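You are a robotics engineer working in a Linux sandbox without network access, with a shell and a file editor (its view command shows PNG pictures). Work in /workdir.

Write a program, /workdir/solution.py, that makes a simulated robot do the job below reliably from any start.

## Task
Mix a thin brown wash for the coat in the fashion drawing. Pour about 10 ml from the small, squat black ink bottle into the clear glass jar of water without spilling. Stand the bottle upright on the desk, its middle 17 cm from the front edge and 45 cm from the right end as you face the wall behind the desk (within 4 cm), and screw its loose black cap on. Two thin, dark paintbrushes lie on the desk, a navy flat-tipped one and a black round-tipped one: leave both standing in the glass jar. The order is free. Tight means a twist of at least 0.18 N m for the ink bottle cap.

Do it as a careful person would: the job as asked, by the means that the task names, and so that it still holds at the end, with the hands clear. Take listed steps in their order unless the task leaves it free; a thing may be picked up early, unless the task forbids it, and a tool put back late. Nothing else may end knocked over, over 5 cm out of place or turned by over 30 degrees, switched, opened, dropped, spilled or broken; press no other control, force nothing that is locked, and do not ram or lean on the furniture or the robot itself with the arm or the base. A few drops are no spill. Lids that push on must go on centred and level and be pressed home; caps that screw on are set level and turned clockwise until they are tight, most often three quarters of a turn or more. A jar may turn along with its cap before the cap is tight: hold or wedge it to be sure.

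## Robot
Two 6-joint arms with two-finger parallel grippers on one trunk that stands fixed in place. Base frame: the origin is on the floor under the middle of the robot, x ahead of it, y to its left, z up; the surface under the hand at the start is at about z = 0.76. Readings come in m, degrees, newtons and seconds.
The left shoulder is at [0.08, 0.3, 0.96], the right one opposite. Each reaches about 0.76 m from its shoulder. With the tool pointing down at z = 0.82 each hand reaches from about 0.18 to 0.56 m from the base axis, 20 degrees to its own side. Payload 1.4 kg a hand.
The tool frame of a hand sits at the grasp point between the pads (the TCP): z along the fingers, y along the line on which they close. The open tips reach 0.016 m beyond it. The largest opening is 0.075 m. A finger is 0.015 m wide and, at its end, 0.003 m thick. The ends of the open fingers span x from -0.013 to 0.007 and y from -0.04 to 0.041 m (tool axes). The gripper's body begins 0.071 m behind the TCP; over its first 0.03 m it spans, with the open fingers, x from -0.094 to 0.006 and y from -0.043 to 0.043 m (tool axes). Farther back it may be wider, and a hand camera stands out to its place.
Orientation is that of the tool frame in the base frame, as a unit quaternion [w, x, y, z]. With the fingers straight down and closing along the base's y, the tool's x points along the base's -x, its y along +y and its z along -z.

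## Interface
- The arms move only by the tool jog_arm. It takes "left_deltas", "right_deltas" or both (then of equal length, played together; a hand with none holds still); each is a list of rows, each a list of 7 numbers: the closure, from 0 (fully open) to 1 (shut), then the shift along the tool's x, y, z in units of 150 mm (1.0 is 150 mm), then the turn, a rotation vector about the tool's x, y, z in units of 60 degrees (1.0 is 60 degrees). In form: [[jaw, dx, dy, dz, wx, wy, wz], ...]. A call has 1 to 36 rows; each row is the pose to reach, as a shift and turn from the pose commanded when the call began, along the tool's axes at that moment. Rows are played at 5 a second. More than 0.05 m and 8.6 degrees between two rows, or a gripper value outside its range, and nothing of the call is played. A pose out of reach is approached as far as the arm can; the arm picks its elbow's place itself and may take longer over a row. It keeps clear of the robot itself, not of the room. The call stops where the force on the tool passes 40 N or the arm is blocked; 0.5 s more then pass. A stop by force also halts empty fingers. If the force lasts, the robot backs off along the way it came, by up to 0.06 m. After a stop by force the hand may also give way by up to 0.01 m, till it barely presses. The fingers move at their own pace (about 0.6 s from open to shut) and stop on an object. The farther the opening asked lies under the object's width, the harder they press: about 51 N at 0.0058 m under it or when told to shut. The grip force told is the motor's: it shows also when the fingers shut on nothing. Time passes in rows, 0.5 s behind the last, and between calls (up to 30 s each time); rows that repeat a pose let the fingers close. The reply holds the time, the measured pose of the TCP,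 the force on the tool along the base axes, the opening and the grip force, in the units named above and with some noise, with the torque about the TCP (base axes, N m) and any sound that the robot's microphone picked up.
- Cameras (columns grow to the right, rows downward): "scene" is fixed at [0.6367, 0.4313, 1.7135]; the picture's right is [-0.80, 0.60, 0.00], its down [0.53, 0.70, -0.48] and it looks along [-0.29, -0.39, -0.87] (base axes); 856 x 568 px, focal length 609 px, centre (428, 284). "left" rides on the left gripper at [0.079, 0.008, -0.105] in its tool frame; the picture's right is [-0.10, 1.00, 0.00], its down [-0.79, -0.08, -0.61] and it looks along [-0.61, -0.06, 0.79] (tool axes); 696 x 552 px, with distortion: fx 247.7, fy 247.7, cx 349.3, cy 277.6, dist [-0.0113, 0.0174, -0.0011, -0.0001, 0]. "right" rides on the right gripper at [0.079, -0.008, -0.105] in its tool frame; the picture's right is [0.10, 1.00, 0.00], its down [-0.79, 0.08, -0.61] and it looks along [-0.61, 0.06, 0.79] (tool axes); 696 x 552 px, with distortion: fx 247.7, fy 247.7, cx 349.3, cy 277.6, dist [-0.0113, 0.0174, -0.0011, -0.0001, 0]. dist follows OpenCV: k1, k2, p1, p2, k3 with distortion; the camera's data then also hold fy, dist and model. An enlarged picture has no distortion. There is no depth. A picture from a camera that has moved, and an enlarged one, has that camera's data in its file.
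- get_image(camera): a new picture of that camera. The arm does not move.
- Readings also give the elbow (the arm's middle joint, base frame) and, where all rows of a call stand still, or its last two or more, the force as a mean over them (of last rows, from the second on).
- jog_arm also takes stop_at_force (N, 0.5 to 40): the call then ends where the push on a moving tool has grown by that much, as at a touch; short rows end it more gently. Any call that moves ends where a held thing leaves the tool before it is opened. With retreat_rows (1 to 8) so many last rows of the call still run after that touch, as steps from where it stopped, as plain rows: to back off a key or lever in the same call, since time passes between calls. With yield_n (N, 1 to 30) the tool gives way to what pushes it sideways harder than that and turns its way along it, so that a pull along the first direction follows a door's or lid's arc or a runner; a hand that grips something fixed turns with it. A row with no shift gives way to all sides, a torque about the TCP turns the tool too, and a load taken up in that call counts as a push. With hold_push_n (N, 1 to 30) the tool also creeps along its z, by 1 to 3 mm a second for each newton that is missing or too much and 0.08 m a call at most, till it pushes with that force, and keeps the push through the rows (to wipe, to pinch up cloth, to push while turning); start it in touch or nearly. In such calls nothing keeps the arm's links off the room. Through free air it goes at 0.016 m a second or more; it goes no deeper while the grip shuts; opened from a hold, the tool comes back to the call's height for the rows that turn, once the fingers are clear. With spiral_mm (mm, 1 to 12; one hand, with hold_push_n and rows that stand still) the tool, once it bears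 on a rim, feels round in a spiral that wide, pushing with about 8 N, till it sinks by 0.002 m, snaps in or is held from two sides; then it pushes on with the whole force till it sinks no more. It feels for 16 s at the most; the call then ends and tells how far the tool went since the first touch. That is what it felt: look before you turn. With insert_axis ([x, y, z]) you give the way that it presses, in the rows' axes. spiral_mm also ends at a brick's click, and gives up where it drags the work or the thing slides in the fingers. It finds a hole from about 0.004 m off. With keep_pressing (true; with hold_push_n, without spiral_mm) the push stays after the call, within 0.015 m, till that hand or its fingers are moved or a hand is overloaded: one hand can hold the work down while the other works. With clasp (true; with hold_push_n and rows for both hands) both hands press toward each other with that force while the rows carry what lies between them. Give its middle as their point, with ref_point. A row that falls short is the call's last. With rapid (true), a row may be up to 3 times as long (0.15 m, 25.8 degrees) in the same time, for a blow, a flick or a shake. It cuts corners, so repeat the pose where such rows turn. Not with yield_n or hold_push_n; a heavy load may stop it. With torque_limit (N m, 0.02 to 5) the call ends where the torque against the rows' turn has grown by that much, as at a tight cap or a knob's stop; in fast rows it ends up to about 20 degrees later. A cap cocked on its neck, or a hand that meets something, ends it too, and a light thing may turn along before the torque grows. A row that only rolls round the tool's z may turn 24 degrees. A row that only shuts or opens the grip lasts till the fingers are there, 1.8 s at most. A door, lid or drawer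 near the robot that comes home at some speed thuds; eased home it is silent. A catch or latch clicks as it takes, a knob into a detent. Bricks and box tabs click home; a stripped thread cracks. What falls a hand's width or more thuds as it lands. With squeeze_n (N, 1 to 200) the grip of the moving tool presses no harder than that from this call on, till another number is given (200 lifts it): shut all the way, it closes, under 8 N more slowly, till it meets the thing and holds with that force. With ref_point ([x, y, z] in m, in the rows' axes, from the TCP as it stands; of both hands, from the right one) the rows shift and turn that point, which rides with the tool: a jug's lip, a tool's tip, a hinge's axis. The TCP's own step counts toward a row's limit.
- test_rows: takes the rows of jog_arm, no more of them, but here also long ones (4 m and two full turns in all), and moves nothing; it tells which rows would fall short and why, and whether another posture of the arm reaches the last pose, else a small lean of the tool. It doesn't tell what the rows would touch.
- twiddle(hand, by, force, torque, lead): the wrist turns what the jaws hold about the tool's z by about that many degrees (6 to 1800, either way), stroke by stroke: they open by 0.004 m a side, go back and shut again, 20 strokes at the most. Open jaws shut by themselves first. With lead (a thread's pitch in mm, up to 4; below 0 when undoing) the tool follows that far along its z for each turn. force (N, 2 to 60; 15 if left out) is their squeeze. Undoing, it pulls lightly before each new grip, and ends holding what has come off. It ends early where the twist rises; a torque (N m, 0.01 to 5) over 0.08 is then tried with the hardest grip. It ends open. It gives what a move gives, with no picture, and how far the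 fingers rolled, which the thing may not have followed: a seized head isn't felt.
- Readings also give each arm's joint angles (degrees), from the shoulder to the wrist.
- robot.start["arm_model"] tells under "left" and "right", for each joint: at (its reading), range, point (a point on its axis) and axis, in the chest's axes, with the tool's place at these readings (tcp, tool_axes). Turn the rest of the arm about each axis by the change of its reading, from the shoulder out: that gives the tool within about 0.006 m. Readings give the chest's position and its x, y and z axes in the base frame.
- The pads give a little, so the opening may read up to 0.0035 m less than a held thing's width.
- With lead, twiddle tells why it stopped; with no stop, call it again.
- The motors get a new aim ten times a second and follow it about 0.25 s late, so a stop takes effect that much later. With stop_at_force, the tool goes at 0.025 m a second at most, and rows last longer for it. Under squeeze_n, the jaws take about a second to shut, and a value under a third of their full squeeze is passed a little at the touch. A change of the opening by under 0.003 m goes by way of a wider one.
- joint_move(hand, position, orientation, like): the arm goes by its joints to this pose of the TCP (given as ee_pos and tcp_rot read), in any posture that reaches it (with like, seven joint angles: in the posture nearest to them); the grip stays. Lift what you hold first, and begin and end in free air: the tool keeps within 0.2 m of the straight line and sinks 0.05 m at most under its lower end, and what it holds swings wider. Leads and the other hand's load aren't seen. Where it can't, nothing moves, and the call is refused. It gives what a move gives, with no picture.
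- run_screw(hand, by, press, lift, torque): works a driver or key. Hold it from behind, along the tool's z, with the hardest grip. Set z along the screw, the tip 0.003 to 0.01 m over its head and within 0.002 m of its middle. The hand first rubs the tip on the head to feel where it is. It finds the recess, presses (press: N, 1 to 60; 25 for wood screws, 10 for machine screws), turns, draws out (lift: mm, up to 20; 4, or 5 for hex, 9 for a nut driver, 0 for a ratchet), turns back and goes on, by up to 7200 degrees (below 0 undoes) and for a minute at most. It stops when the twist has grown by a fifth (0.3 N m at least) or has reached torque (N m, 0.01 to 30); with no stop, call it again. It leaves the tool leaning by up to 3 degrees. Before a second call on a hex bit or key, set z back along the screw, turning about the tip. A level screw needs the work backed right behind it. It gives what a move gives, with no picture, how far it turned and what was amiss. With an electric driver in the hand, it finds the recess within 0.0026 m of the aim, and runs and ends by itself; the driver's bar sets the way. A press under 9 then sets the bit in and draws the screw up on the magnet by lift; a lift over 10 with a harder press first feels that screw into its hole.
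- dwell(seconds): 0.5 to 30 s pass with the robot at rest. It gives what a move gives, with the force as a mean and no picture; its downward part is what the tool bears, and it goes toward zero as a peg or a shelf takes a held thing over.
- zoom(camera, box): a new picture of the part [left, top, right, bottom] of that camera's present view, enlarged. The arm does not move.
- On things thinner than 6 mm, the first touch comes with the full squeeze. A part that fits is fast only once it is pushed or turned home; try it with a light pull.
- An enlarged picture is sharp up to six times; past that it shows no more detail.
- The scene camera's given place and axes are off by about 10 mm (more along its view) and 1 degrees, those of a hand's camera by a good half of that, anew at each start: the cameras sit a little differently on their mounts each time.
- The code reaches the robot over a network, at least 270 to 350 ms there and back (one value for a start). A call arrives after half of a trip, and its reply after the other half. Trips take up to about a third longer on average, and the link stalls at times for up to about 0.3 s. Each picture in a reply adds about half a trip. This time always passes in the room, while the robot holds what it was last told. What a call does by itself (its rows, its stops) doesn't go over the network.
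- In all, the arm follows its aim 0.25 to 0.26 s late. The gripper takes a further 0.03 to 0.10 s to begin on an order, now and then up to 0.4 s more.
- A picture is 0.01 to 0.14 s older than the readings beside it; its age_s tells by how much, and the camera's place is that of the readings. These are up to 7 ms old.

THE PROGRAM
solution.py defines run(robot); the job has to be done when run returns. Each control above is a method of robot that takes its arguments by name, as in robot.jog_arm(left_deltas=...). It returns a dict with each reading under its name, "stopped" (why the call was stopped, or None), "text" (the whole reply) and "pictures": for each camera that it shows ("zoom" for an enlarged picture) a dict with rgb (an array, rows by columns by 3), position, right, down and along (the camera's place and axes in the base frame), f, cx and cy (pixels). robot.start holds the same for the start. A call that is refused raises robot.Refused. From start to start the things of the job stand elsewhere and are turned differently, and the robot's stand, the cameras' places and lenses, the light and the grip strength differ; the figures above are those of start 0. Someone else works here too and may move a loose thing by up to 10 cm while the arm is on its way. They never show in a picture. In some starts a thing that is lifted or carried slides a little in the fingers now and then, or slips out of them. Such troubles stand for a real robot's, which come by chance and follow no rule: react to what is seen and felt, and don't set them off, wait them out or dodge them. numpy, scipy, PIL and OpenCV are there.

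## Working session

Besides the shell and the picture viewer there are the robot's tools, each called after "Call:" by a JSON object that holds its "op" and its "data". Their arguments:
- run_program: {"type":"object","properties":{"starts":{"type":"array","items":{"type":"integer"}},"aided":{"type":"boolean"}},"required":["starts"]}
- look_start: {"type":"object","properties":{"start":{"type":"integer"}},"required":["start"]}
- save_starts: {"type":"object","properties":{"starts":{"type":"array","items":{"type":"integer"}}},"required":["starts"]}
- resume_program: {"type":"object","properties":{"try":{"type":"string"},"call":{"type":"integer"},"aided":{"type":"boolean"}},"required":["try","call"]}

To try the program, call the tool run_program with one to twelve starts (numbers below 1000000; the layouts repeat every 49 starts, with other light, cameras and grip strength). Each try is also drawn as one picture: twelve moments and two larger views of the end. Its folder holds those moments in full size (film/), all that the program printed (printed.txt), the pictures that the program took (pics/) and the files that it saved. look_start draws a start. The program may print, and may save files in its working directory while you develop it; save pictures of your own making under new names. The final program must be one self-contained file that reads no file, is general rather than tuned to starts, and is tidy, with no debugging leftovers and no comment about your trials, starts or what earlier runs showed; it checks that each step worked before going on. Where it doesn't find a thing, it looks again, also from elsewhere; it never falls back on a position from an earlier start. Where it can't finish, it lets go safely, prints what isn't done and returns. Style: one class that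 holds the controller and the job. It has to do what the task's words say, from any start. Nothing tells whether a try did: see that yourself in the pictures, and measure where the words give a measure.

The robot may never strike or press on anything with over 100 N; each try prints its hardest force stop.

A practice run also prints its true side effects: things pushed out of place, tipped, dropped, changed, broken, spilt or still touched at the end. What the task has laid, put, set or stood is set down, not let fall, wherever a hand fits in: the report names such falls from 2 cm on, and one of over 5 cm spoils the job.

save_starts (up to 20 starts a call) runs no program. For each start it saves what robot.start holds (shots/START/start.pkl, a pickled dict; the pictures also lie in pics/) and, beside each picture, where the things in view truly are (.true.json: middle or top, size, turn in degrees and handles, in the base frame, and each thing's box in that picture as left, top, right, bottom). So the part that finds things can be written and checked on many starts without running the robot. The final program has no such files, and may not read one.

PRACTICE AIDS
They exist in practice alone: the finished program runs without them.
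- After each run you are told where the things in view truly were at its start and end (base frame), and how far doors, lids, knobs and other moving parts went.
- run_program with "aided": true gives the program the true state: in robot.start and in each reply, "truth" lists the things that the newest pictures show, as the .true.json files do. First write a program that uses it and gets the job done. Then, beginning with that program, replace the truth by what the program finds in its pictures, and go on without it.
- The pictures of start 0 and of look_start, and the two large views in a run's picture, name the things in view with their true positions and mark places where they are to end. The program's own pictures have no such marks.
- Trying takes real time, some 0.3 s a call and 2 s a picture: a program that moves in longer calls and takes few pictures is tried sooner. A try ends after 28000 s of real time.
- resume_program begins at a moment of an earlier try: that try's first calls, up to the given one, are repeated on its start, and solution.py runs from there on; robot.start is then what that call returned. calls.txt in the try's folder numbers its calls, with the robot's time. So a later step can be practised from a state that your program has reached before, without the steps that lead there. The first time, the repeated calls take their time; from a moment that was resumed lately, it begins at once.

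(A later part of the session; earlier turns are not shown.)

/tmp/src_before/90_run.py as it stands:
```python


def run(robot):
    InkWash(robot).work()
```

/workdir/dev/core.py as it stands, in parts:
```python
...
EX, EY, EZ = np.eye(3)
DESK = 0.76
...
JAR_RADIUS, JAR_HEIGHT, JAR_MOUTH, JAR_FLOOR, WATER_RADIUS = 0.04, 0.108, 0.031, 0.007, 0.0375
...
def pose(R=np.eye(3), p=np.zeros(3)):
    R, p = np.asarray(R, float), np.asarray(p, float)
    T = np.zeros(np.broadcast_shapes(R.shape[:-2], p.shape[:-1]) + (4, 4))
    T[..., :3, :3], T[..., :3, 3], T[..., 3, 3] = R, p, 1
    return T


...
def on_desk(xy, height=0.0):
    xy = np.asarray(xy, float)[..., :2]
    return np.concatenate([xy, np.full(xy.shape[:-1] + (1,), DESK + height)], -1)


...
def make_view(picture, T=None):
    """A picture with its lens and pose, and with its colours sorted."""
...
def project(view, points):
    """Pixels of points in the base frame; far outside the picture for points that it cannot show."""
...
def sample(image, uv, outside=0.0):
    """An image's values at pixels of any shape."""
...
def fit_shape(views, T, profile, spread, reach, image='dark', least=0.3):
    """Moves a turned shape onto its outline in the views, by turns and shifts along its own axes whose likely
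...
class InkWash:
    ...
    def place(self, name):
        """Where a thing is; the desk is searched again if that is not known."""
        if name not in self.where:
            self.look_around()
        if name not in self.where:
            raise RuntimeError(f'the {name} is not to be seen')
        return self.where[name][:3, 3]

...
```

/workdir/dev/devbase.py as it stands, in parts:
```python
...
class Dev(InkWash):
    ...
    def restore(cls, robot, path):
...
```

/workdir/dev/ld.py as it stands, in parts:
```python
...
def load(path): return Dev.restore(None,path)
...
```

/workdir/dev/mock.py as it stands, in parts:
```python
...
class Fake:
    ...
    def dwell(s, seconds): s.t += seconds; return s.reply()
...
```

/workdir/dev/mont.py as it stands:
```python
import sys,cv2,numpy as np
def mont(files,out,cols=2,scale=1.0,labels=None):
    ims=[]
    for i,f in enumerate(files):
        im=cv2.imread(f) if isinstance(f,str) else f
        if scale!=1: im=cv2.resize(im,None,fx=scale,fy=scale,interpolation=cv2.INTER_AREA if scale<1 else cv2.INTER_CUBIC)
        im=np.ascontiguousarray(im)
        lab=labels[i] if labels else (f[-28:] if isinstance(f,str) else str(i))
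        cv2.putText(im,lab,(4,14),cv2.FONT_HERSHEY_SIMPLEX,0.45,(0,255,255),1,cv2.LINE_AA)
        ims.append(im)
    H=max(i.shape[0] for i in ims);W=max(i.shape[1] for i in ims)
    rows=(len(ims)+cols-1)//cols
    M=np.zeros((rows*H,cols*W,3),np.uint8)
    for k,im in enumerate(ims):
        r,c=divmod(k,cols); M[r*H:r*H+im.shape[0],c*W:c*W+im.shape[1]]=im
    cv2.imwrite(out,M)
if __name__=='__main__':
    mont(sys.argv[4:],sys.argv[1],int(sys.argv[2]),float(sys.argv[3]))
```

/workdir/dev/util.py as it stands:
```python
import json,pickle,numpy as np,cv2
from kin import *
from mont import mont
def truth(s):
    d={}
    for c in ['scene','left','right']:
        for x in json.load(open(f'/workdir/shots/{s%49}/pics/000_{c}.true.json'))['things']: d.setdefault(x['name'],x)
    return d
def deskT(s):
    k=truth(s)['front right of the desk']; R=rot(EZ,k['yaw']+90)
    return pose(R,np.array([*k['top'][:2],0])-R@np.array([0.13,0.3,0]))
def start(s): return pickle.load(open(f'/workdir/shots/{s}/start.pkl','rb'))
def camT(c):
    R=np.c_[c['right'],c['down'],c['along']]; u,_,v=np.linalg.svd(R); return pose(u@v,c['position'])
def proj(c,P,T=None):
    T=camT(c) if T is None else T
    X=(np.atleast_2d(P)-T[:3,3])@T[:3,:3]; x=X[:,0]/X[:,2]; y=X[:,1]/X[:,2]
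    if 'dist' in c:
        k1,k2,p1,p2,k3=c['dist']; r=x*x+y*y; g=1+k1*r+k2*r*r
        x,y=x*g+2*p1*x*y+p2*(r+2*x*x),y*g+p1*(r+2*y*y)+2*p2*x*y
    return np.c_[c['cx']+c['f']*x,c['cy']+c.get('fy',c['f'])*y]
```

View /workdir/view/a.png

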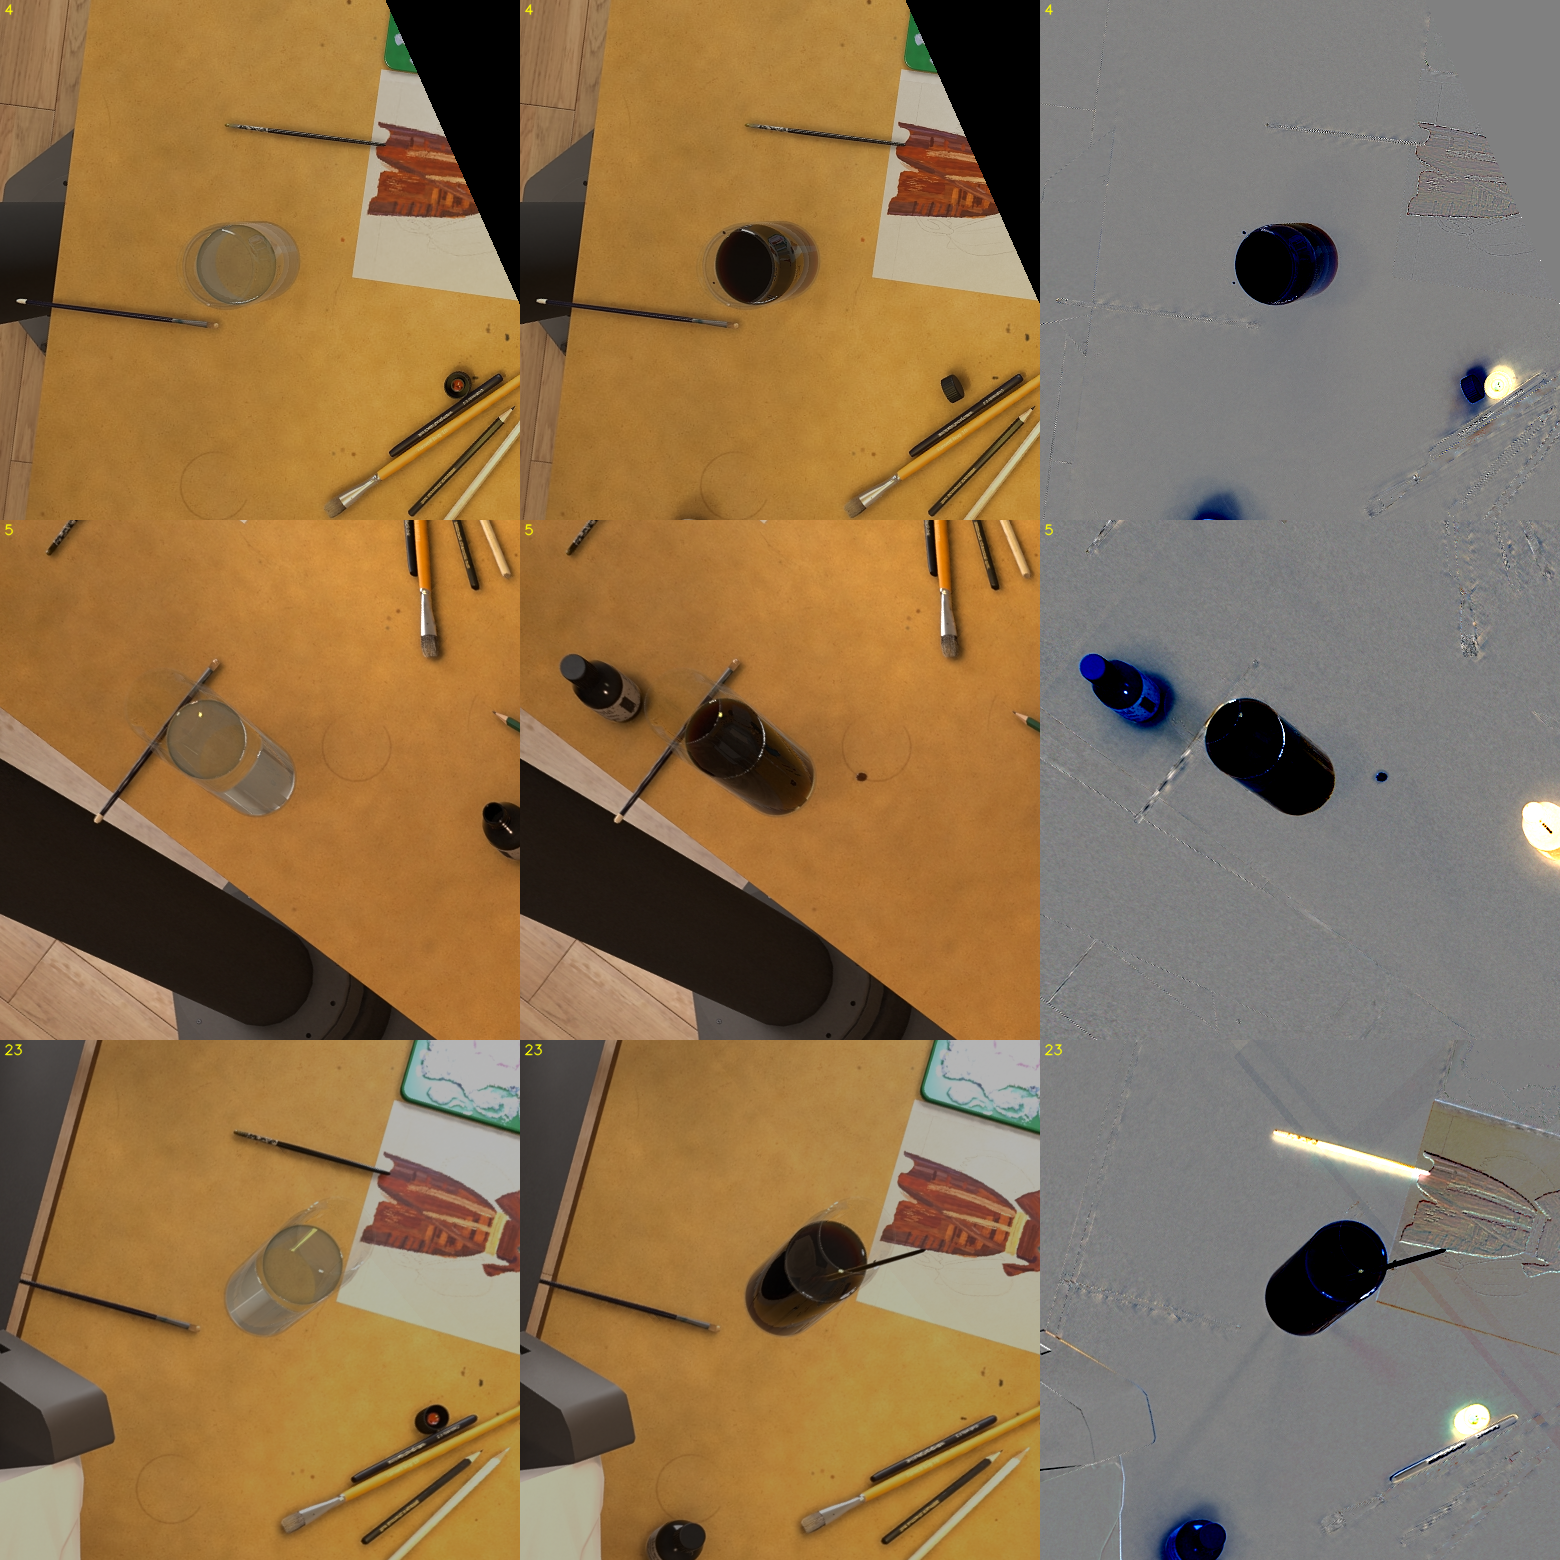

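```bash
cd /workdir && ls runs; grep -n "tip\|pour" runs/016_start15/printed.txt | head -20 | cut -c1-150; cat > dev/t23.py <<'E'
# water level in each scene zoom of the jar
from ld import *
import glob, json, re, sys
from mont import mont
ims, labs = [], []
for d in sys.argv[1:]:
    job, _ = Dev.restore(None, sorted(glob.glob(d + '/pour*.pkl'))[0]); jar = job.place('jar')
    for f in sorted(glob.glob(d + '/pics/*_zoom.json')):
        m = json.load(open(f))
        if m['position'][2] < 1.3: continue
        m['rgb'] = cv2.imread(f[:-4] + 'png')[..., ::-1]; v = make_view(m, job.scene)
        if np.abs(project(v, jar + 0.06 * EZ) - (428, 284)).max() > 60 or v.f < 2000: continue
        surface = np.array([(0, -0.0001), (WATER_RADIUS, -0.0001), (WATER_RADIUS, 0), (0, 0)])
        T0 = pose(p=on_desk(jar, job.level - DESK))
        c = sample(v.rgb, project(v, T0[None, :3, 3] + 0.0))[0]
        r = [fit_shape([v], T0, surface, (0, 0, 0, 0.01, 0.01, 10), 0.008, image=i, least=l) for i, l in (('pale', 0.06), ('dark', 0.3))]
        print(d[5:], f[-13:-10], c, ['%.1f sup %.2f' % ((T[2, 3] - DESK) * 1000, s) for T, s in r])
E
dev/py dev/t23.py runs/016_start15 runs/017_start{1,2,4,5,23,43}
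```

```text
004_start2
005_start15
005_start2
005_start7
006_start2
007_start0
007_start32
007_start9
008_start0
009_start0
010_start0
011_start0
012_start15
012_start17
012_start19
012_start2
012_start24
012_start32
012_start35
012_start43
012_start47
012_start5
013_start15
014_start15
015_start15
016_start15
017_start1
017_start13
017_start2
017_start23
017_start25
017_start4
017_start43
017_start5
3:DUMP pour061 after call 61 t 133.1
4:[61 133s] > pour
17:  File "solution.py", line 1677, in pour
18:    self.travel(hand, self.pouring(hand, self.held[hand], heading, np.zeros(())), level=True, speed=0.7)
26:DUMP pour116 after call 116 t 275.7
27:[116 276s] > pour
46:  File "solution.py", line 1684, in pour
57:DUMP pour191 after call 191 t 449.7
58:[191 450s] > pour
79:DUMP pour250 after call 250 t 599.3
80:[250 599s] > pour
99:  File "solution.py", line 1684, in pour
110:DUMP pour329 after call 329 t 782.3
111:[329 782s] > pour
016_start15 083 [98.797 74.953 40.641] ['61.5 sup 0.60', '62.0 sup 0.00']
016_start15 147 [123.562  95.641  53.297] ['61.3 sup 0.68', '62.0 sup 0.00']
016_start15 170 [127.125  98.844  55.219] ['61.4 sup 0.71', '62.0 sup 0.00']
016_start15 174 [139.793 106.793  60.074] ['57.9 sup 0.18', '50.1 sup 0.00']
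016_start15 230 [121.688  93.812  51.594] ['61.4 sup 0.66', '62.0 sup 0.00']
016_start15 294 [123.875  96.656  53.406] ['61.4 sup 0.63', '62.0 sup 0.00']
016_start15 317 [125.926  96.432  53.557] ['61.3 sup 0.69', '62.0 sup 0.00']
016_start15 321 [134.426 105.113  58.201] ['57.9 sup 0.35', '43.5 sup 0.00']
016_start15 378 [123.807  95.525  53.613] ['61.4 sup 0.61', '62.0 sup 0.00']
016_start15 442 [122.156  96.016  52.188] ['61.4 sup 0.66', '62.0 sup 0.00']
016_start15 471 [124.375  95.881  54.375] ['61.4 sup 0.66', '62.0 sup 0.00']
016_start15 572 [115.537  90.256  51.85 ] ['61.4 sup 0.65', '62.0 sup 0.00']
017_start1 079 [190.969 151.094  95.   ] ['63.4 sup 0.56', '61.9 sup 0.00']
017_start1 119 [188.594 149.438  93.656] ['64.0 sup 0.60', '62.9 sup 0.21']
017_start1 147 [170.875 133.25   82.875] ['64.3 sup 0.66', '61.9 sup 0.00']
017_start1 171 [19.531 14.031 10.625] ['63.5 sup 0.71', '65.5 sup 0.84']
017_start2 079 [183.906 147.996  92.027] ['62.3 sup 0.71', '62.6 sup 0.00']
017_start2 103 [184.907 150.913  94.382] ['62.3 sup 0.71', '62.6 sup 0.00']
017_start2 132 [182.231 138.1    88.081] ['65.5 sup 0.69', '62.6 sup 0.00']
017_start2 212 [181.281 137.594  86.344] ['65.5 sup 0.68', '62.6 sup 0.00']
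017_start2 282 [180.049 135.745  88.473] ['65.6 sup 0.65', '62.6 sup 0.00']
017_start2 338 [162.062 112.366  73.022] ['65.5 sup 0.66', '65.6 sup 0.23']
017_start2 369 [162.812 114.654  73.89 ] ['65.5 sup 0.65', '64.9 sup 0.26']
017_start2 394 [162.138 113.388  73.809] ['65.7 sup 0.68', '64.8 sup 0.24']
017_start2 409 [90.344 80.723 63.888] ['65.5 sup 0.69', '64.9 sup 0.32']
017_start2 433 [85.077 76.642 64.096] ['65.6 sup 0.65', '65.2 sup 0.27']
017_start4 076 [157.73  125.355  73.355] ['61.2 sup 0.66', '62.5 sup 0.00']
017_start4 100 [159.242 124.666  73.246] ['61.3 sup 0.66', '62.5 sup 0.00']
017_start4 130 [21.03  15.999 12.938] ['64.2 sup 0.73', '60.9 sup 0.94']
017_start5 078 [104.457  82.438  55.594] ['63.1 sup 0.84', '65.1 sup 0.24']
017_start5 117 [106.555  83.141  55.031] ['63.1 sup 0.82', '65.3 sup 0.19']
017_start5 142 [108.07   84.258  55.945] ['63.0 sup 0.81', '65.3 sup 0.24']
017_start5 171 [20.75  15.633 12.383] ['64.9 sup 0.53', '64.2 sup 0.63']
017_start5 251 [18.531 14.25  10.25 ] ['64.9 sup 0.53', '64.1 sup 0.65']
017_start23 079 [187.932 154.246  96.044] ['64.3 sup 0.98', '63.4 sup 0.52']
017_start23 097 [118.734 100.852  85.914] ['63.7 sup 0.00', '62.1 sup 0.00']
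017_start23 134 [30.93  25.875 21.875] ['60.3 sup 0.55', '65.6 sup 0.74']
017_start23 218 [30.018 25.344 21.299] ['59.8 sup 0.58', '65.6 sup 0.69']
017_start23 285 [30.67 25.67 21.67] ['59.8 sup 0.56', '65.6 sup 0.71']
017_start23 310 [30.562 26.594 22.469] ['64.5 sup 0.69', '65.6 sup 0.73']
017_start23 320 [31.902 26.291 23.166] ['68.4 sup 0.71', '69.5 sup 0.52']
017_start43 076 [144.711 113.891  67.391] ['63.7 sup 0.97', '63.0 sup 0.00']
017_start43 094 [135.539 105.     63.75 ] ['63.7 sup 0.98', '63.0 sup 0.00']
017_start43 123 [80.57  64.172 45.094] ['55.6 sup 0.48', '64.9 sup 0.50']
017_start43 178 [101.992  83.312  57.156] ['66.0 sup 0.68', '64.7 sup 0.68']
017_start43 249 [76.923 63.656 51.454] ['65.8 sup 0.66', '64.8 sup 0.69']
017_start43 314 [76.789 63.656 51.598] ['66.0 sup 0.61', '64.7 sup 0.66']
017_start43 340 [77.285 64.066 51.598] ['65.9 sup 0.60', '64.6 sup 0.66']
```

```bash
cd /workdir && f() { grep -v '^DUMP\|^  \|^Traceback\|^RuntimeError\|let_go\|> pick\|> put\| hold \|twist' runs/017_start$1/printed.txt | cut -c1-${2:-150}; }; f 13 | sed -n '17,72p'; echo; f 43 | sed -n '18,200p' | grep -v "press\|close" | head -32
```

```text
[104 260s] close right bottle held sup 0.87 [-0.6 -0.   1.1] [0.  0.9 0. ] at [ 0.328 -0.011  0.877] tilt 1.5 ([0.336, -0.009, 0.899], 146.0, 2)
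[107 271s] close right bottle held sup 0.82 [2.1 0.  0.7] [-0.   1.1  0. ] at [ 0.363 -0.124  0.792] tilt 1.2 ([0.372, -0.124, 0.817], -9.0, 8)
[112 279s] press 4 [-3.8, -1.7, 6.1] M [-0.12, -0.06, 0.02] z 0.1
[113 280s] press 0.5 [-1.1, -0.5, 0.3] M [-0.05, -0.07, 0.01] z 1.4
[115 284s] press 0 [1.0, 0.5, 0.6] M [-0.01, 0.01, -0.03] z 22.0
[117 286s] close right bottle  sup 0.84 [ 0.  -0.1  0. ] [ 0.  0. -0.] at [ 0.362 -0.123  0.76 ] tilt 0.0 ([0.371, -0.122, 0.784], -10.0, 0)
[117 286s] > start_cap
[123 308s] jar moved 0.4 [0.394 0.034 0.76 ] ([0.403, 0.037, 0.814], 73.0, 0)
[129 318s] close left cap  sup 0.64 [-1.2  1.6 -0. ] [-0. -0.  0.] at [0.606 0.09  0.76 ] tilt 0.0 ([0.614, 0.092, 0.766], -90.0, 180)
[137 328s] close left cap  sup 0.69 [-0.  -1.  -0.7] [ 0. -0.  0.] at [0.606 0.089 0.759] tilt 0.0 ([0.614, 0.092, 0.766], -90.0, 180)
[146 340s] shut left cap 0.0256 41.7 M [-0.01, -0.05, 0.03]
[147 342s] > hand_over left
[148 342s] close left cap held sup 0.70 [0.6 0.  0.2] [-0.   0.3 -0. ] at [0.596 0.094 0.781] tilt 0.9 ([0.603, 0.097, 0.787], -89.0, 179)
[150 349s] close left cap held sup 1.00 [ 0.6 -0.1 -0.2] [ 0.  -0.4 -0. ] at [0.503 0.017 0.89 ] tilt 73.6 ([0.512, 0.026, 0.889], -17.0, 74)
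[152 355s] close left cap held sup 1.00 [ 0.6 -0.  -0.2] [ 0.  -0.2 -0. ] at [0.503 0.017 0.889] tilt 73.8 ([0.512, 0.027, 0.888], -17.0, 74)
[163 372s] shut right cap 0.0259 41.5 M [0.03, -0.04, -0.08]
[166 382s] > lay_cap_on right
[168 388s] close right cap held sup 1.00 [-0.9  0.2  4.9] [-0.   0.7  0. ] at [ 0.36  -0.121  0.876] tilt 0.7 ([0.369, -0.122, 0.873], 54.0, 0)
[170 388s] close right bottle  sup 0.88 [ 0.4 -0.   0.1] [-0.  0. -0.] at [ 0.362 -0.123  0.76 ] tilt 0.0 ([0.371, -0.122, 0.784], -10.0, 0)
[172 391s] close right cap held sup 0.69 [-0.5  0.1  0.6] [-0.   0.1 -0. ] at [ 0.361 -0.123  0.844] tilt 0.6 ([0.37, -0.125, 0.842], 54.0, 0)
[173 391s] close right bottle  sup 0.60 [-0.2  0.4 -0.2] [-0. -0. -0.] at [ 0.362 -0.123  0.759] tilt 0.0 ([0.371, -0.122, 0.784], -10.0, 0)
[183 405s] press 6 [0.3, 1.0, 7.9] M [0.05, 0.05, -0.08] z 54.8
[184 406s] press 10 [3.3, 3.0, 10.9] M [0.01, 0.1, -0.05] z 54.2
[184 406s] > turn_cap right
[185 408s] press 14 [-0.3, 0.0, 15.0] M [-0.03, 0.1, -0.02] z 53.2
[187 417s] press 0 [-0.1, -0.3, 0.9] M [0.04, 0.01, 0.03] z 49.0
[189 428s] > run_cap_down
[193 437s] close right bottle  sup 0.72 [-0.4  1.   0.2] [-0. -0.  0.] at [ 0.354 -0.127  0.76 ] tilt 0.0 ([0.363, -0.125, 0.784], -17.0, 0)
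[197 443s] close right bottle  sup 0.53 [ 0.4 -0.   1.2] [ 0. -0.  0.] at [ 0.355 -0.127  0.761] tilt 0.0 ([0.363, -0.125, 0.784], -17.0, 0)
[204 453s] shut right cap 0.0259 41.8 M [-0.05, -0.01, -0.04]
[204 453s] > turn_cap right
[205 455s] press 14 [2.0, 1.3, 11.1] M [-0.09, 0.09, -0.02] z 48.6
[207 465s] press 0 [0.6, 0.9, 0.5] M [0.01, 0.03, 0.0] z 48.9
[212 477s] close right bottle  sup 0.90 [ 0.8 -1.8  0.2] [-0. -0.  0.] at [ 0.354 -0.127  0.76 ] tilt 0.0 ([0.362, -0.125, 0.784], -19.0, 0)
[214 481s] close right bottle  sup 0.83 [0.3 0.9 0.9] [-0. -0.  0.] at [ 0.354 -0.126  0.761] tilt 0.0 ([0.362, -0.125, 0.784], -19.0, 0)
[223 493s] shut right cap 0.0256 42.3 M [0.06, 0.0, 0.02]
[223 493s] > turn_cap right
[224 495s] press 14 [-2.8, -2.9, 13.0] M [-0.02, 0.0, 0.08] z 48.3
[226 500s] press 0 [2.3, 2.8, 1.5] M [0.06, 0.02, -0.02] z 50.6
[229 504s] close right bottle  sup 0.92 [-0.5  0.6  0.3] [-0. -0.  0.] at [ 0.356 -0.123  0.76 ] tilt 0.0 ([0.365, -0.123, 0.784], -20.0, 0)
[229 504s] > tighten_cap
[235 528s] jar moved 2.5 [0.394 0.031 0.76 ] ([0.403, 0.037, 0.814], 73.0, 0)
[239 536s] close left bottle  sup 0.67 [ 2.9 -5.1 -1.8] [0. 0. 0.] at [ 0.359 -0.129  0.758] tilt 0.0 ([0.365, -0.123, 0.784], -20.0, 0)
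[244 546s] close right bottle  sup 0.83 [-2.1  4.5 -0.1] [-0. -0. -0.] at [ 0.357 -0.124  0.758] tilt 0.0 ([0.365, -0.123, 0.784], -20.0, 0)
[247 550s] close right bottle  sup 0.78 [-0.8  0.2 -0.3] [ 0. -0. -0.] at [ 0.356 -0.124  0.758] tilt 0.0 ([0.365, -0.123, 0.784], -20.0, 0)
[251 557s] shut right cap 0.0259 41.6 M [0.03, 0.04, -0.04]
[255 565s] shut left bottle 0.0445 59.7 M [0.04, -0.04, -0.02]
[266 591s] shut left bottle 0.0445 59.5 M [-0.03, -0.03, -0.05]
[276 611s] shut left bottle 0.0442 59.0 M [-0.07, 0.01, -0.12]
[285 627s] close right bottle  sup 0.75 [ 1.2 -5.6  0.2] [ 0.  0. -0.] at [ 0.357 -0.13   0.758] tilt 0.0 ([0.366, -0.128, 0.784], 26.0, 0)
[287 642s] > stand_bottle
[287 642s] > carry bottle
[292 662s] jar moved 6.6 [0.397 0.037 0.76 ] ([0.403, 0.037, 0.814], 73.0, 0)
[296 670s] close right bottle  sup 0.93 [-0.5  0.2  0.4] [-0. -0. -0.] at [ 0.357 -0.129  0.759] tilt 0.0 ([0.366, -0.128, 0.784], 26.0, 0)
[299 676s] close right bottle  sup 0.90 [0.4 0.2 1.1] [-0.  0.  0.] at [ 0.357 -0.129  0.76 ] tilt 0.0 ([0.366, -0.128, 0.784], 26.0, 0)
[305 686s] shut right bottle 0.0438 60.0 M [-0.01, -0.03, -0.01]

[96 238s] > start_cap
[96 238s] > drag_cap right
[101 254s] jar moved 8.0 [0.306 0.203 0.76 ] ([0.311, 0.211, 0.814], -176.0, 0)
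[110 269s] shut left cap 0.0256 41.7 M [-0.09, 0.05, -0.03]
[111 271s] > hand_over left
[124 297s] shut right cap 0.0258 41.6 M [-0.06, 0.07, 0.0]
[150 357s] jar moved 7.0 [0.305 0.21  0.76 ] ([0.311, 0.211, 0.814], -176.0, 0)
[161 378s] shut left cap 0.0258 40.7 M [-0.01, 0.0, 0.01]
[162 380s] > lay_cap_on left
[178 404s] > turn_cap left
[183 421s] > run_cap_down
[203 452s] shut left cap 0.0256 41.6 M [0.01, 0.04, -0.01]
[203 452s] > turn_cap left
[209 468s] > tighten_cap
[211 476s] jar moved 1.8 [0.306 0.211 0.76 ] ([0.311, 0.211, 0.814], -176.0, 0)
[229 509s] shut left cap 0.0253 41.0 M [0.03, -0.05, -0.02]
[232 516s] shut right bottle 0.0442 59.8 M [0.01, -0.03, 0.03]
[243 536s] shut right bottle 0.0441 59.6 M [-0.01, 0.0, -0.04]
[254 560s] shut right bottle 0.0441 59.4 M [-0.03, 0.03, -0.05]
[261 573s] shut right bottle 0.0442 60.2 M [0.09, -0.03, -0.06]
[271 600s] > stand_bottle
[271 600s] > stand_brush black brush
[276 621s] jar moved 0.6 [0.306 0.211 0.76 ] ([0.311, 0.211, 0.814], -176.0, 0)
[292 646s] shut left black brush 0.0024 36.4 M [0.09, -0.03, -0.02]
[302 681s] jar moved 32.9 [0.283 0.234 0.76 ] ([0.311, 0.211, 0.814], -176.0, 0)
[305 684s] jar moved 0.0 [0.283 0.234 0.76 ] ([0.311, 0.211, 0.814], -176.0, 0)
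[316 711s] standing 2
[316 711s] > stand_brush navy brush
[316 711s] > carry navy brush
Trouble: the navy brush cannot be brought to its place.
[318 719s] > stand_brush navy brush
[318 719s] > look_around
```

```bash
cd /workdir && for s in 13 23 25 43; do echo == $s; grep 'twist\|shut .* bottle' runs/017_start$s/printed.txt | sed -n '2,$p' | awk '{ if ($3=="twist") printf "%s/%s ", $4, $6; else printf "\n | " }'; echo; done; cat > /tmp/a.py <<'E'
from ld import *
import glob
for f in sorted(glob.glob('runs/017_start*/stand_bottle*.pkl') + glob.glob('runs/017_start*/tighten*.pkl')):
    d, _ = pickle.load(open(f, 'rb')); print(f, [(k, {a: b for a, b in v.items() if a not in ('name', 'box', 'size')}) for k, v in d['truth'].items() if 'ink' in k])
E
dev/py /tmp/a.py | cut -c1-420
```

```text
== 13

 | 0.09/-0.07 0.06/-0.03 0.11/0.01 0.11/-0.04 0.10/-0.04 0.07/-0.03 0.16/-0.03 
 | 0.13/-0.08 0.23/-0.09 0.31/-0.13 0.34/-0.20 0.37/-0.23 0.41/-0.24 
 | 0.36/-0.25 0.50/-0.37 
 | 
== 23

 | 0.05/-0.01 0.11/0.00 0.07/-0.02 0.07/-0.02 0.06/-0.06 0.05/0.01 0.05/-0.01 
 | 0.07/0.00 0.05/-0.02 0.06/-0.06 0.04/-0.01 0.09/-0.04 0.15/-0.08 0.23/-0.11 
 | 0.24/-0.14 0.30/-0.13 0.37/-0.20 0.38/-0.25 0.44/-0.23 
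 | 0.36/-0.24 0.54/-0.36 
== 25

 | 0.22/-0.08 0.20/-0.08 0.29/-0.20 0.37/-0.16 0.38/-0.22 0.41/-0.22 
 | 0.38/-0.24 0.49/-0.38 
== 43

 | 0.06/0.04 0.05/0.07 0.11/0.07 0.09/0.05 0.07/0.02 0.10/0.01 0.11/0.04 
 | 0.11/-0.03 0.15/-0.02 0.18/-0.02 0.20/-0.08 0.27/-0.15 0.33/-0.18 0.35/-0.26 
 | 0.37/-0.22 0.37/-0.24 0.49/-0.29 
 | 0.48/-0.31 
runs/017_start13/stand_bottle287.pkl [('ink bottle', {'centre': [0.366, -0.128, 0.784], 'yaw': 26.0, 'tilt': 0, 'foot_top_z': [0.76, 0.808]}), ('ink bottle cap', {'centre': [0.366, -0.128, 0.804], 'yaw': -5.0, 'tilt': 0, 'foot_top_z': [0.798, 0.81]})]
runs/017_start13/tighten_cap229.pkl [('ink bottle', {'centre': [0.365, -0.123, 0.784], 'yaw': -20.0, 'tilt': 0, 'foot_top_z': [0.76, 0.808]}), ('ink bottle cap', {'centre': [0.365, -0.123, 0.804], 'yaw': 0.0, 'tilt': 0, 'foot_top_z': [0.798, 0.811]})]
runs/017_start2/stand_bottle291.pkl [('ink bottle', {'centre': [0.354, -0.263, 0.784], 'yaw': 163.0, 'tilt': 0, 'foot_top_z': [0.76, 0.808]}), ('ink bottle cap', {'centre': [0.354, -0.263, 0.804], 'yaw': 12.0, 'tilt': 0, 'foot_top_z': [0.798, 0.81]})]
runs/017_start2/tighten_cap237.pkl [('ink bottle', {'centre': [0.355, -0.262, 0.784], 'yaw': 150.0, 'tilt': 0, 'foot_top_z': [0.76, 0.808]}), ('ink bottle cap', {'centre': [0.355, -0.262, 0.804], 'yaw': 23.0, 'tilt': 0, 'foot_top_z': [0.798, 0.811]})]
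runs/017_start23/stand_bottle243.pkl [('ink bottle', {'centre': [0.377, -0.155, 0.784], 'yaw': 59.0, 'tilt': 0, 'foot_top_z': [0.76, 0.808]}), ('ink bottle cap', {'centre': [0.377, -0.155, 0.804], 'yaw': 8.0, 'tilt': 0, 'foot_top_z': [0.798, 0.81]})]
runs/017_start23/tighten_cap180.pkl [('ink bottle', {'centre': [0.379, -0.153, 0.784], 'yaw': -10.0, 'tilt': 0, 'foot_top_z': [0.76, 0.808]}), ('ink bottle cap', {'centre': [0.379, -0.153, 0.805], 'yaw': 12.0, 'tilt': 0, 'foot_top_z': [0.798, 0.811]})]
runs/017_start25/stand_bottle259.pkl [('ink bottle', {'centre': [0.388, -0.197, 0.784], 'yaw': -19.0, 'tilt': 0, 'foot_top_z': [0.76, 0.808]}), ('ink bottle cap', {'centre': [0.388, -0.197, 0.804], 'yaw': 11.0, 'tilt': 0, 'foot_top_z': [0.798, 0.81]})]
runs/017_start25/tighten_cap207.pkl [('ink bottle', {'centre': [0.389, -0.195, 0.784], 'yaw': -37.0, 'tilt': 0, 'foot_top_z': [0.76, 0.808]}), ('ink bottle cap', {'centre': [0.389, -0.195, 0.804], 'yaw': 16.0, 'tilt': 0, 'foot_top_z': [0.798, 0.811]})]
runs/017_start43/stand_bottle271.pkl [('ink bottle', {'centre': [0.415, 0.169, 0.784], 'yaw': 129.0, 'tilt': 0, 'foot_top_z': [0.76, 0.808]}), ('ink bottle cap', {'centre': [0.415, 0.169, 0.804], 'yaw': 88.0, 'tilt': 0, 'foot_top_z': [0.798, 0.81]})]
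runs/017_start43/tighten_cap209.pkl [('ink bottle', {'centre': [0.416, 0.173, 0.784], 'yaw': 71.0, 'tilt': 0, 'foot_top_z': [0.76, 0.808]}), ('ink bottle cap', {'centre': [0.416, 0.173, 0.805], 'yaw': 91.0, 'tilt': 0, 'foot_top_z': [0.798, 0.811]})]
runs/017_start5/tighten_cap211.pkl [('ink bottle', {'centre': [0.338, -0.032, 0.784], 'yaw': -103.0, 'tilt': 0, 'foot_top_z': [0.76, 0.808]}), ('ink bottle cap', {'centre': [0.338, -0.032, 0.804], 'yaw': 30.0, 'tilt': 0, 'foot_top_z': [0.798, 0.81]})]
runs/017_start5/tighten_cap215.pkl [('ink bottle', {'centre': [0.338, -0.032, 0.784], 'yaw': -103.0, 'tilt': 0, 'foot_top_z': [0.76, 0.808]}), ('ink bottle cap', {'centre': [0.338, -0.032, 0.804], 'yaw': 30.0, 'tilt': 0, 'foot_top_z': [0.798, 0.81]})]
```

```bash
cd /workdir && cat > solution.py <<'E'
def run(robot):
    r = robot.dwell(seconds=1)
    print(r['text'][:100])
E
sed -n 79,92p runs/017_start4/calls.txt
```

```text
79 179.6 s zoom
80 180.2 s zoom
81 184.8 s jog_arm
82 185.2 s zoom
83 189.4 s jog_arm
84 196.2 s jog_arm
85 203.1 s jog_arm
86 203.4 s zoom
87 208.8 s jog_arm
88 213.8 s jog_arm
89 219.7 s dwell
90 227.3 s jog_arm
91 227.6 s zoom
92 231.4 s jog_arm
```

Call:
{"op": "resume_program", "data": {"try": "017_start4", "call": 89}}

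```text
start 4: the program ran to its end; ended at 222 s after 1 calls; force stops 0; side effects: ink tipped; ink is still touched; something was spilt; picture: runs/018_start4/film.png
truly, at the start (base frame, m): ink bottle middle [0.491, -0.372, 0.784], turned 77.0 degrees; jar of clean water middle [0.503, 0.09, 0.814], turned 42.0 degrees; front right of the desk top [0.43, -0.35, 0.76], turned -90.0 degrees; navy flat brush middle [0.369, 0.02, 0.763], turned -90.0 degrees; black round brush middle [0.53, 0.22, 0.763], turned 90.0 degrees; green sketching pencil middle [0.605, -0.314, 0.764], turned 7.0 degrees; blunt red pencil middle [0.637, -0.325, 0.764], turned 6.0 degrees; eraser middle [0.6, -0.5, 0.766], turned -70.0 degrees; cap of the olive green tube middle [0.613, 0.589, 0.775], turned -101.0 degrees; coat study middle [0.745, 0.188, 0.76], its own corners [[0.598, 0.295, 0.76], [0.595, 0.085, 0.76], [0.892, 0.081, 0.76], [0.895, 0.291, 0.76]], 100% lying open; hair dryer middle [0.785, -0.421, 0.787], turned -91.0 degrees; green paint palette middle [0.755, 0.402, 0.762], turned -91.0 degrees; tube of olive green paint middle [0.666, 0.579, 0.768], turned -101.0 degrees; long yellow brush middle [0.706, -0.056, 0.765], turned 132.0 degrees; charcoal pencil middle [0.728, -0.082, 0.764], turned -37.0 degrees; navy fine liner middle [0.706, -0.04, 0.765], turned -48.0 degrees
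truly, at the end (base frame, m): ink bottle middle [0.534, 0.092, 0.9], turned -82.0 degrees; jar of clean water middle [0.503, 0.09, 0.814], turned 42.0 degrees; front right of the desk top [0.43, -0.35, 0.76], turned -90.0 degrees; navy flat brush middle [0.369, 0.02, 0.763], turned -90.0 degrees; black round brush middle [0.53, 0.22, 0.763], turned 90.0 degrees; ink bottle cap middle [0.714, -0.008, 0.766], turned -90.0 degrees; navy fine liner middle [0.706, -0.04, 0.765], turned -48.0 degrees; long yellow brush middle [0.706, -0.056, 0.765], turned 132.0 degrees; coat study middle [0.745, 0.188, 0.76], its own corners [[0.598, 0.295, 0.76], [0.595, 0.085, 0.76], [0.892, 0.081, 0.76], [0.895, 0.291, 0.76]], 100% lying open; charcoal pencil middle [0.728, -0.082, 0.764], turned -37.0 degrees; white pastel pencil middle [0.755, -0.086, 0.764], turned -30.0 degrees; rinse cup middle [0.858, 0.233, 0.807], turned -90.0 degrees; green paint palette middle [0.755, 0.402, 0.762], turned -91.0 degrees; cap of the olive green tube middle [0.613, 0.589, 0.775], turned -101.0 degrees; cap of the burnt umber tube middle [0.603, 0.715, 0.775], turned -94.0 degrees; green sketching pencil middle [0.605, -0.314, 0.764], turned 7.0 degrees
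truly, parts that move: hair dryer's key slides from 0 (shut) to 2 (open) mm: -0 at the start, -0 to -0 on the way, -0 at the end; warm lamp head turns from -35 (shut) to 35 (open) degrees: -0 at the start, -0 to -0 on the way, -0 at the end
time_s: 221.5
left_ee_pos: [0.2448, 0.5987, 0.9858]
left_tcp_rot: [0.263, -0.464, 0.833, 0.145]
left
```

Call:
{"op": "resume_program", "data": {"try": "017_start23", "call": 92}}

```text
start 23: the program ran to its end; ended at 244 s after 1 calls; force stops 0; side effects: ink tipped; ink is still touched; something was spilt; picture: runs/019_start23/film.png
truly, at the start (base frame, m): ink bottle middle [0.397, -0.324, 0.784], turned 180.0 degrees; jar of clean water middle [0.422, 0.117, 0.814], turned -177.0 degrees; front right of the desk top [0.33, -0.3, 0.76], turned -90.0 degrees; navy flat brush middle [0.269, 0.07, 0.763], turned -90.0 degrees; black round brush middle [0.43, 0.27, 0.763], turned 90.0 degrees; green sketching pencil middle [0.505, -0.264, 0.764], turned 7.0 degrees; blunt red pencil middle [0.537, -0.275, 0.764], turned 6.0 degrees; eraser middle [0.5, -0.45, 0.766], turned -70.0 degrees; cap of the burnt sienna tube middle [0.543, 0.469, 0.772], turned -90.0 degrees; coat study middle [0.645, 0.238, 0.76], its own corners [[0.498, 0.345, 0.76], [0.495, 0.135, 0.76], [0.792, 0.131, 0.76], [0.795, 0.341, 0.76]], 100% lying open; hair dryer middle [0.685, -0.371, 0.787], turned -91.0 degrees; green paint palette middle [0.655, 0.452, 0.762], turned -91.0 degrees; hair dryer's key middle [0.699, -0.416, 0.804], slid to -0.0 (shut 0.0, open 0.002); ink bottle cap middle [0.614, 0.042, 0.766], turned -90.0 degrees; rinse cup middle [0.758, 0.283, 0.807], turned -90.0 degrees; charcoal pencil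 middle [0.628, -0.032, 0.764], turned -37.0 degrees
truly, at the end (base frame, m): ink bottle middle [0.454, 0.122, 0.899], turned -75.0 degrees; jar of clean water middle [0.422, 0.117, 0.814], turned -177.0 degrees; front right of the desk top [0.33, -0.3, 0.76], turned -90.0 degrees; navy flat brush middle [0.269, 0.07, 0.763], turned -90.0 degrees; black round brush middle [0.43, 0.27, 0.763], turned 90.0 degrees; ink bottle cap middle [0.614, 0.042, 0.766], turned -90.0 degrees; navy fine liner middle [0.606, 0.01, 0.765], turned -48.0 degrees; long yellow brush middle [0.606, -0.006, 0.765], turned 132.0 degrees; coat study middle [0.645, 0.238, 0.76], its own corners [[0.498, 0.345, 0.76], [0.495, 0.135, 0.76], [0.792, 0.131, 0.76], [0.795, 0.341, 0.76]], 100% lying open; charcoal pencil middle [0.628, -0.032, 0.764], turned -37.0 degrees; white pastel pencil middle [0.655, -0.036, 0.764], turned -30.0 degrees; cap of the olive green tube middle [0.513, 0.639, 0.775], turned -101.0 degrees; rinse cup middle [0.758, 0.283, 0.807], turned -90.0 degrees; tube of olive green paint middle [0.566, 0.629, 0.768], turned -101.0 degrees; cap of the burnt umber tube middle [0.503, 0.765, 0.775], turned -94.0 degrees; cap of the yellow ochre tube middle [0.541, 0.702, 0.775], turned -88.0 degrees
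truly, parts that move: hair dryer's key slides from 0 (shut) to 2 (open) mm: -0 at the start, -0 to -0 on the way, -0 at the end; warm lamp head turns from -35 (shut) to 35 (open) degrees: -0 at the start, -0 to -0 on the way, -0 at the end
time_s: 244.3
left_ee_pos: [0.2459, 0.5969, 0.9874]
left_tcp_rot: [0.262, -0.463, 0.834, 0.147]
left
```

```bash
cd /workdir && ls && ls src dev runs | head -150 && wc -l src/* && cat dev/build.sh dev/mk.sh
```

```text
__pycache__
dev
pics
runs
shots
solution.py
src
start0
view
dev:
build.sh
core.py
devbase.py
e1.py
e2.py
e3.py
e4.py
e5.py
e6.py
ed.py
empty.py
exp2.py
exp3.py
full.py
kin.py
ld.py
mk.sh
mock.py
mont.py
py
reg.py
summ.py
summ2.py
t.py
t10.py
t11.py
t12.py
t13.py
t14.py
t15.py
t16.py
t17.py
t18.py
t19.py
t2.py
t20.py
t21.py
t22.py
t23.py
t3.py
t4.py
t5.py
t6.py
t7.py
t8.py
t9.py
util.py

runs:
004_start2
005_start15
005_start2
005_start7
006_start2
007_start0
007_start32
007_start9
008_start0
009_start0
010_start0
011_start0
012_start15
012_start17
012_start19
012_start2
012_start24
012_start32
012_start35
012_start43
012_start47
012_start5
013_start15
014_start15
015_start15
016_start15
017_start1
017_start13
017_start2
017_start23
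017_start25
017_start4
017_start43
017_start5
018_start4
019_start23

src:
10_head.py
20_geom.py
30_vision.py
40_find.py
42_things.py
50_control.py
60_survey.py
70_handle.py
80_job.py
90_run.py
    74 src/10_head.py
   237 src/20_geom.py
   186 src/30_vision.py
    38 src/40_find.py
   262 src/42_things.py
   311 src/50_control.py
   212 src/60_survey.py
   327 src/70_handle.py
   494 src/80_job.py
     4 src/90_run.py
  2145 total
#!/bin/bash
cd /workdir; cat src/[1-8]*.py ${1:-src/90_run.py} > solution.py; cat src/[1-8]*.py > dev/core.py; python3 -m py_compile solution.py && echo built
#!/bin/bash
cd /workdir; cat dev/devbase.py $1 > /tmp/tail.py; dev/build.sh /tmp/tail.py
```

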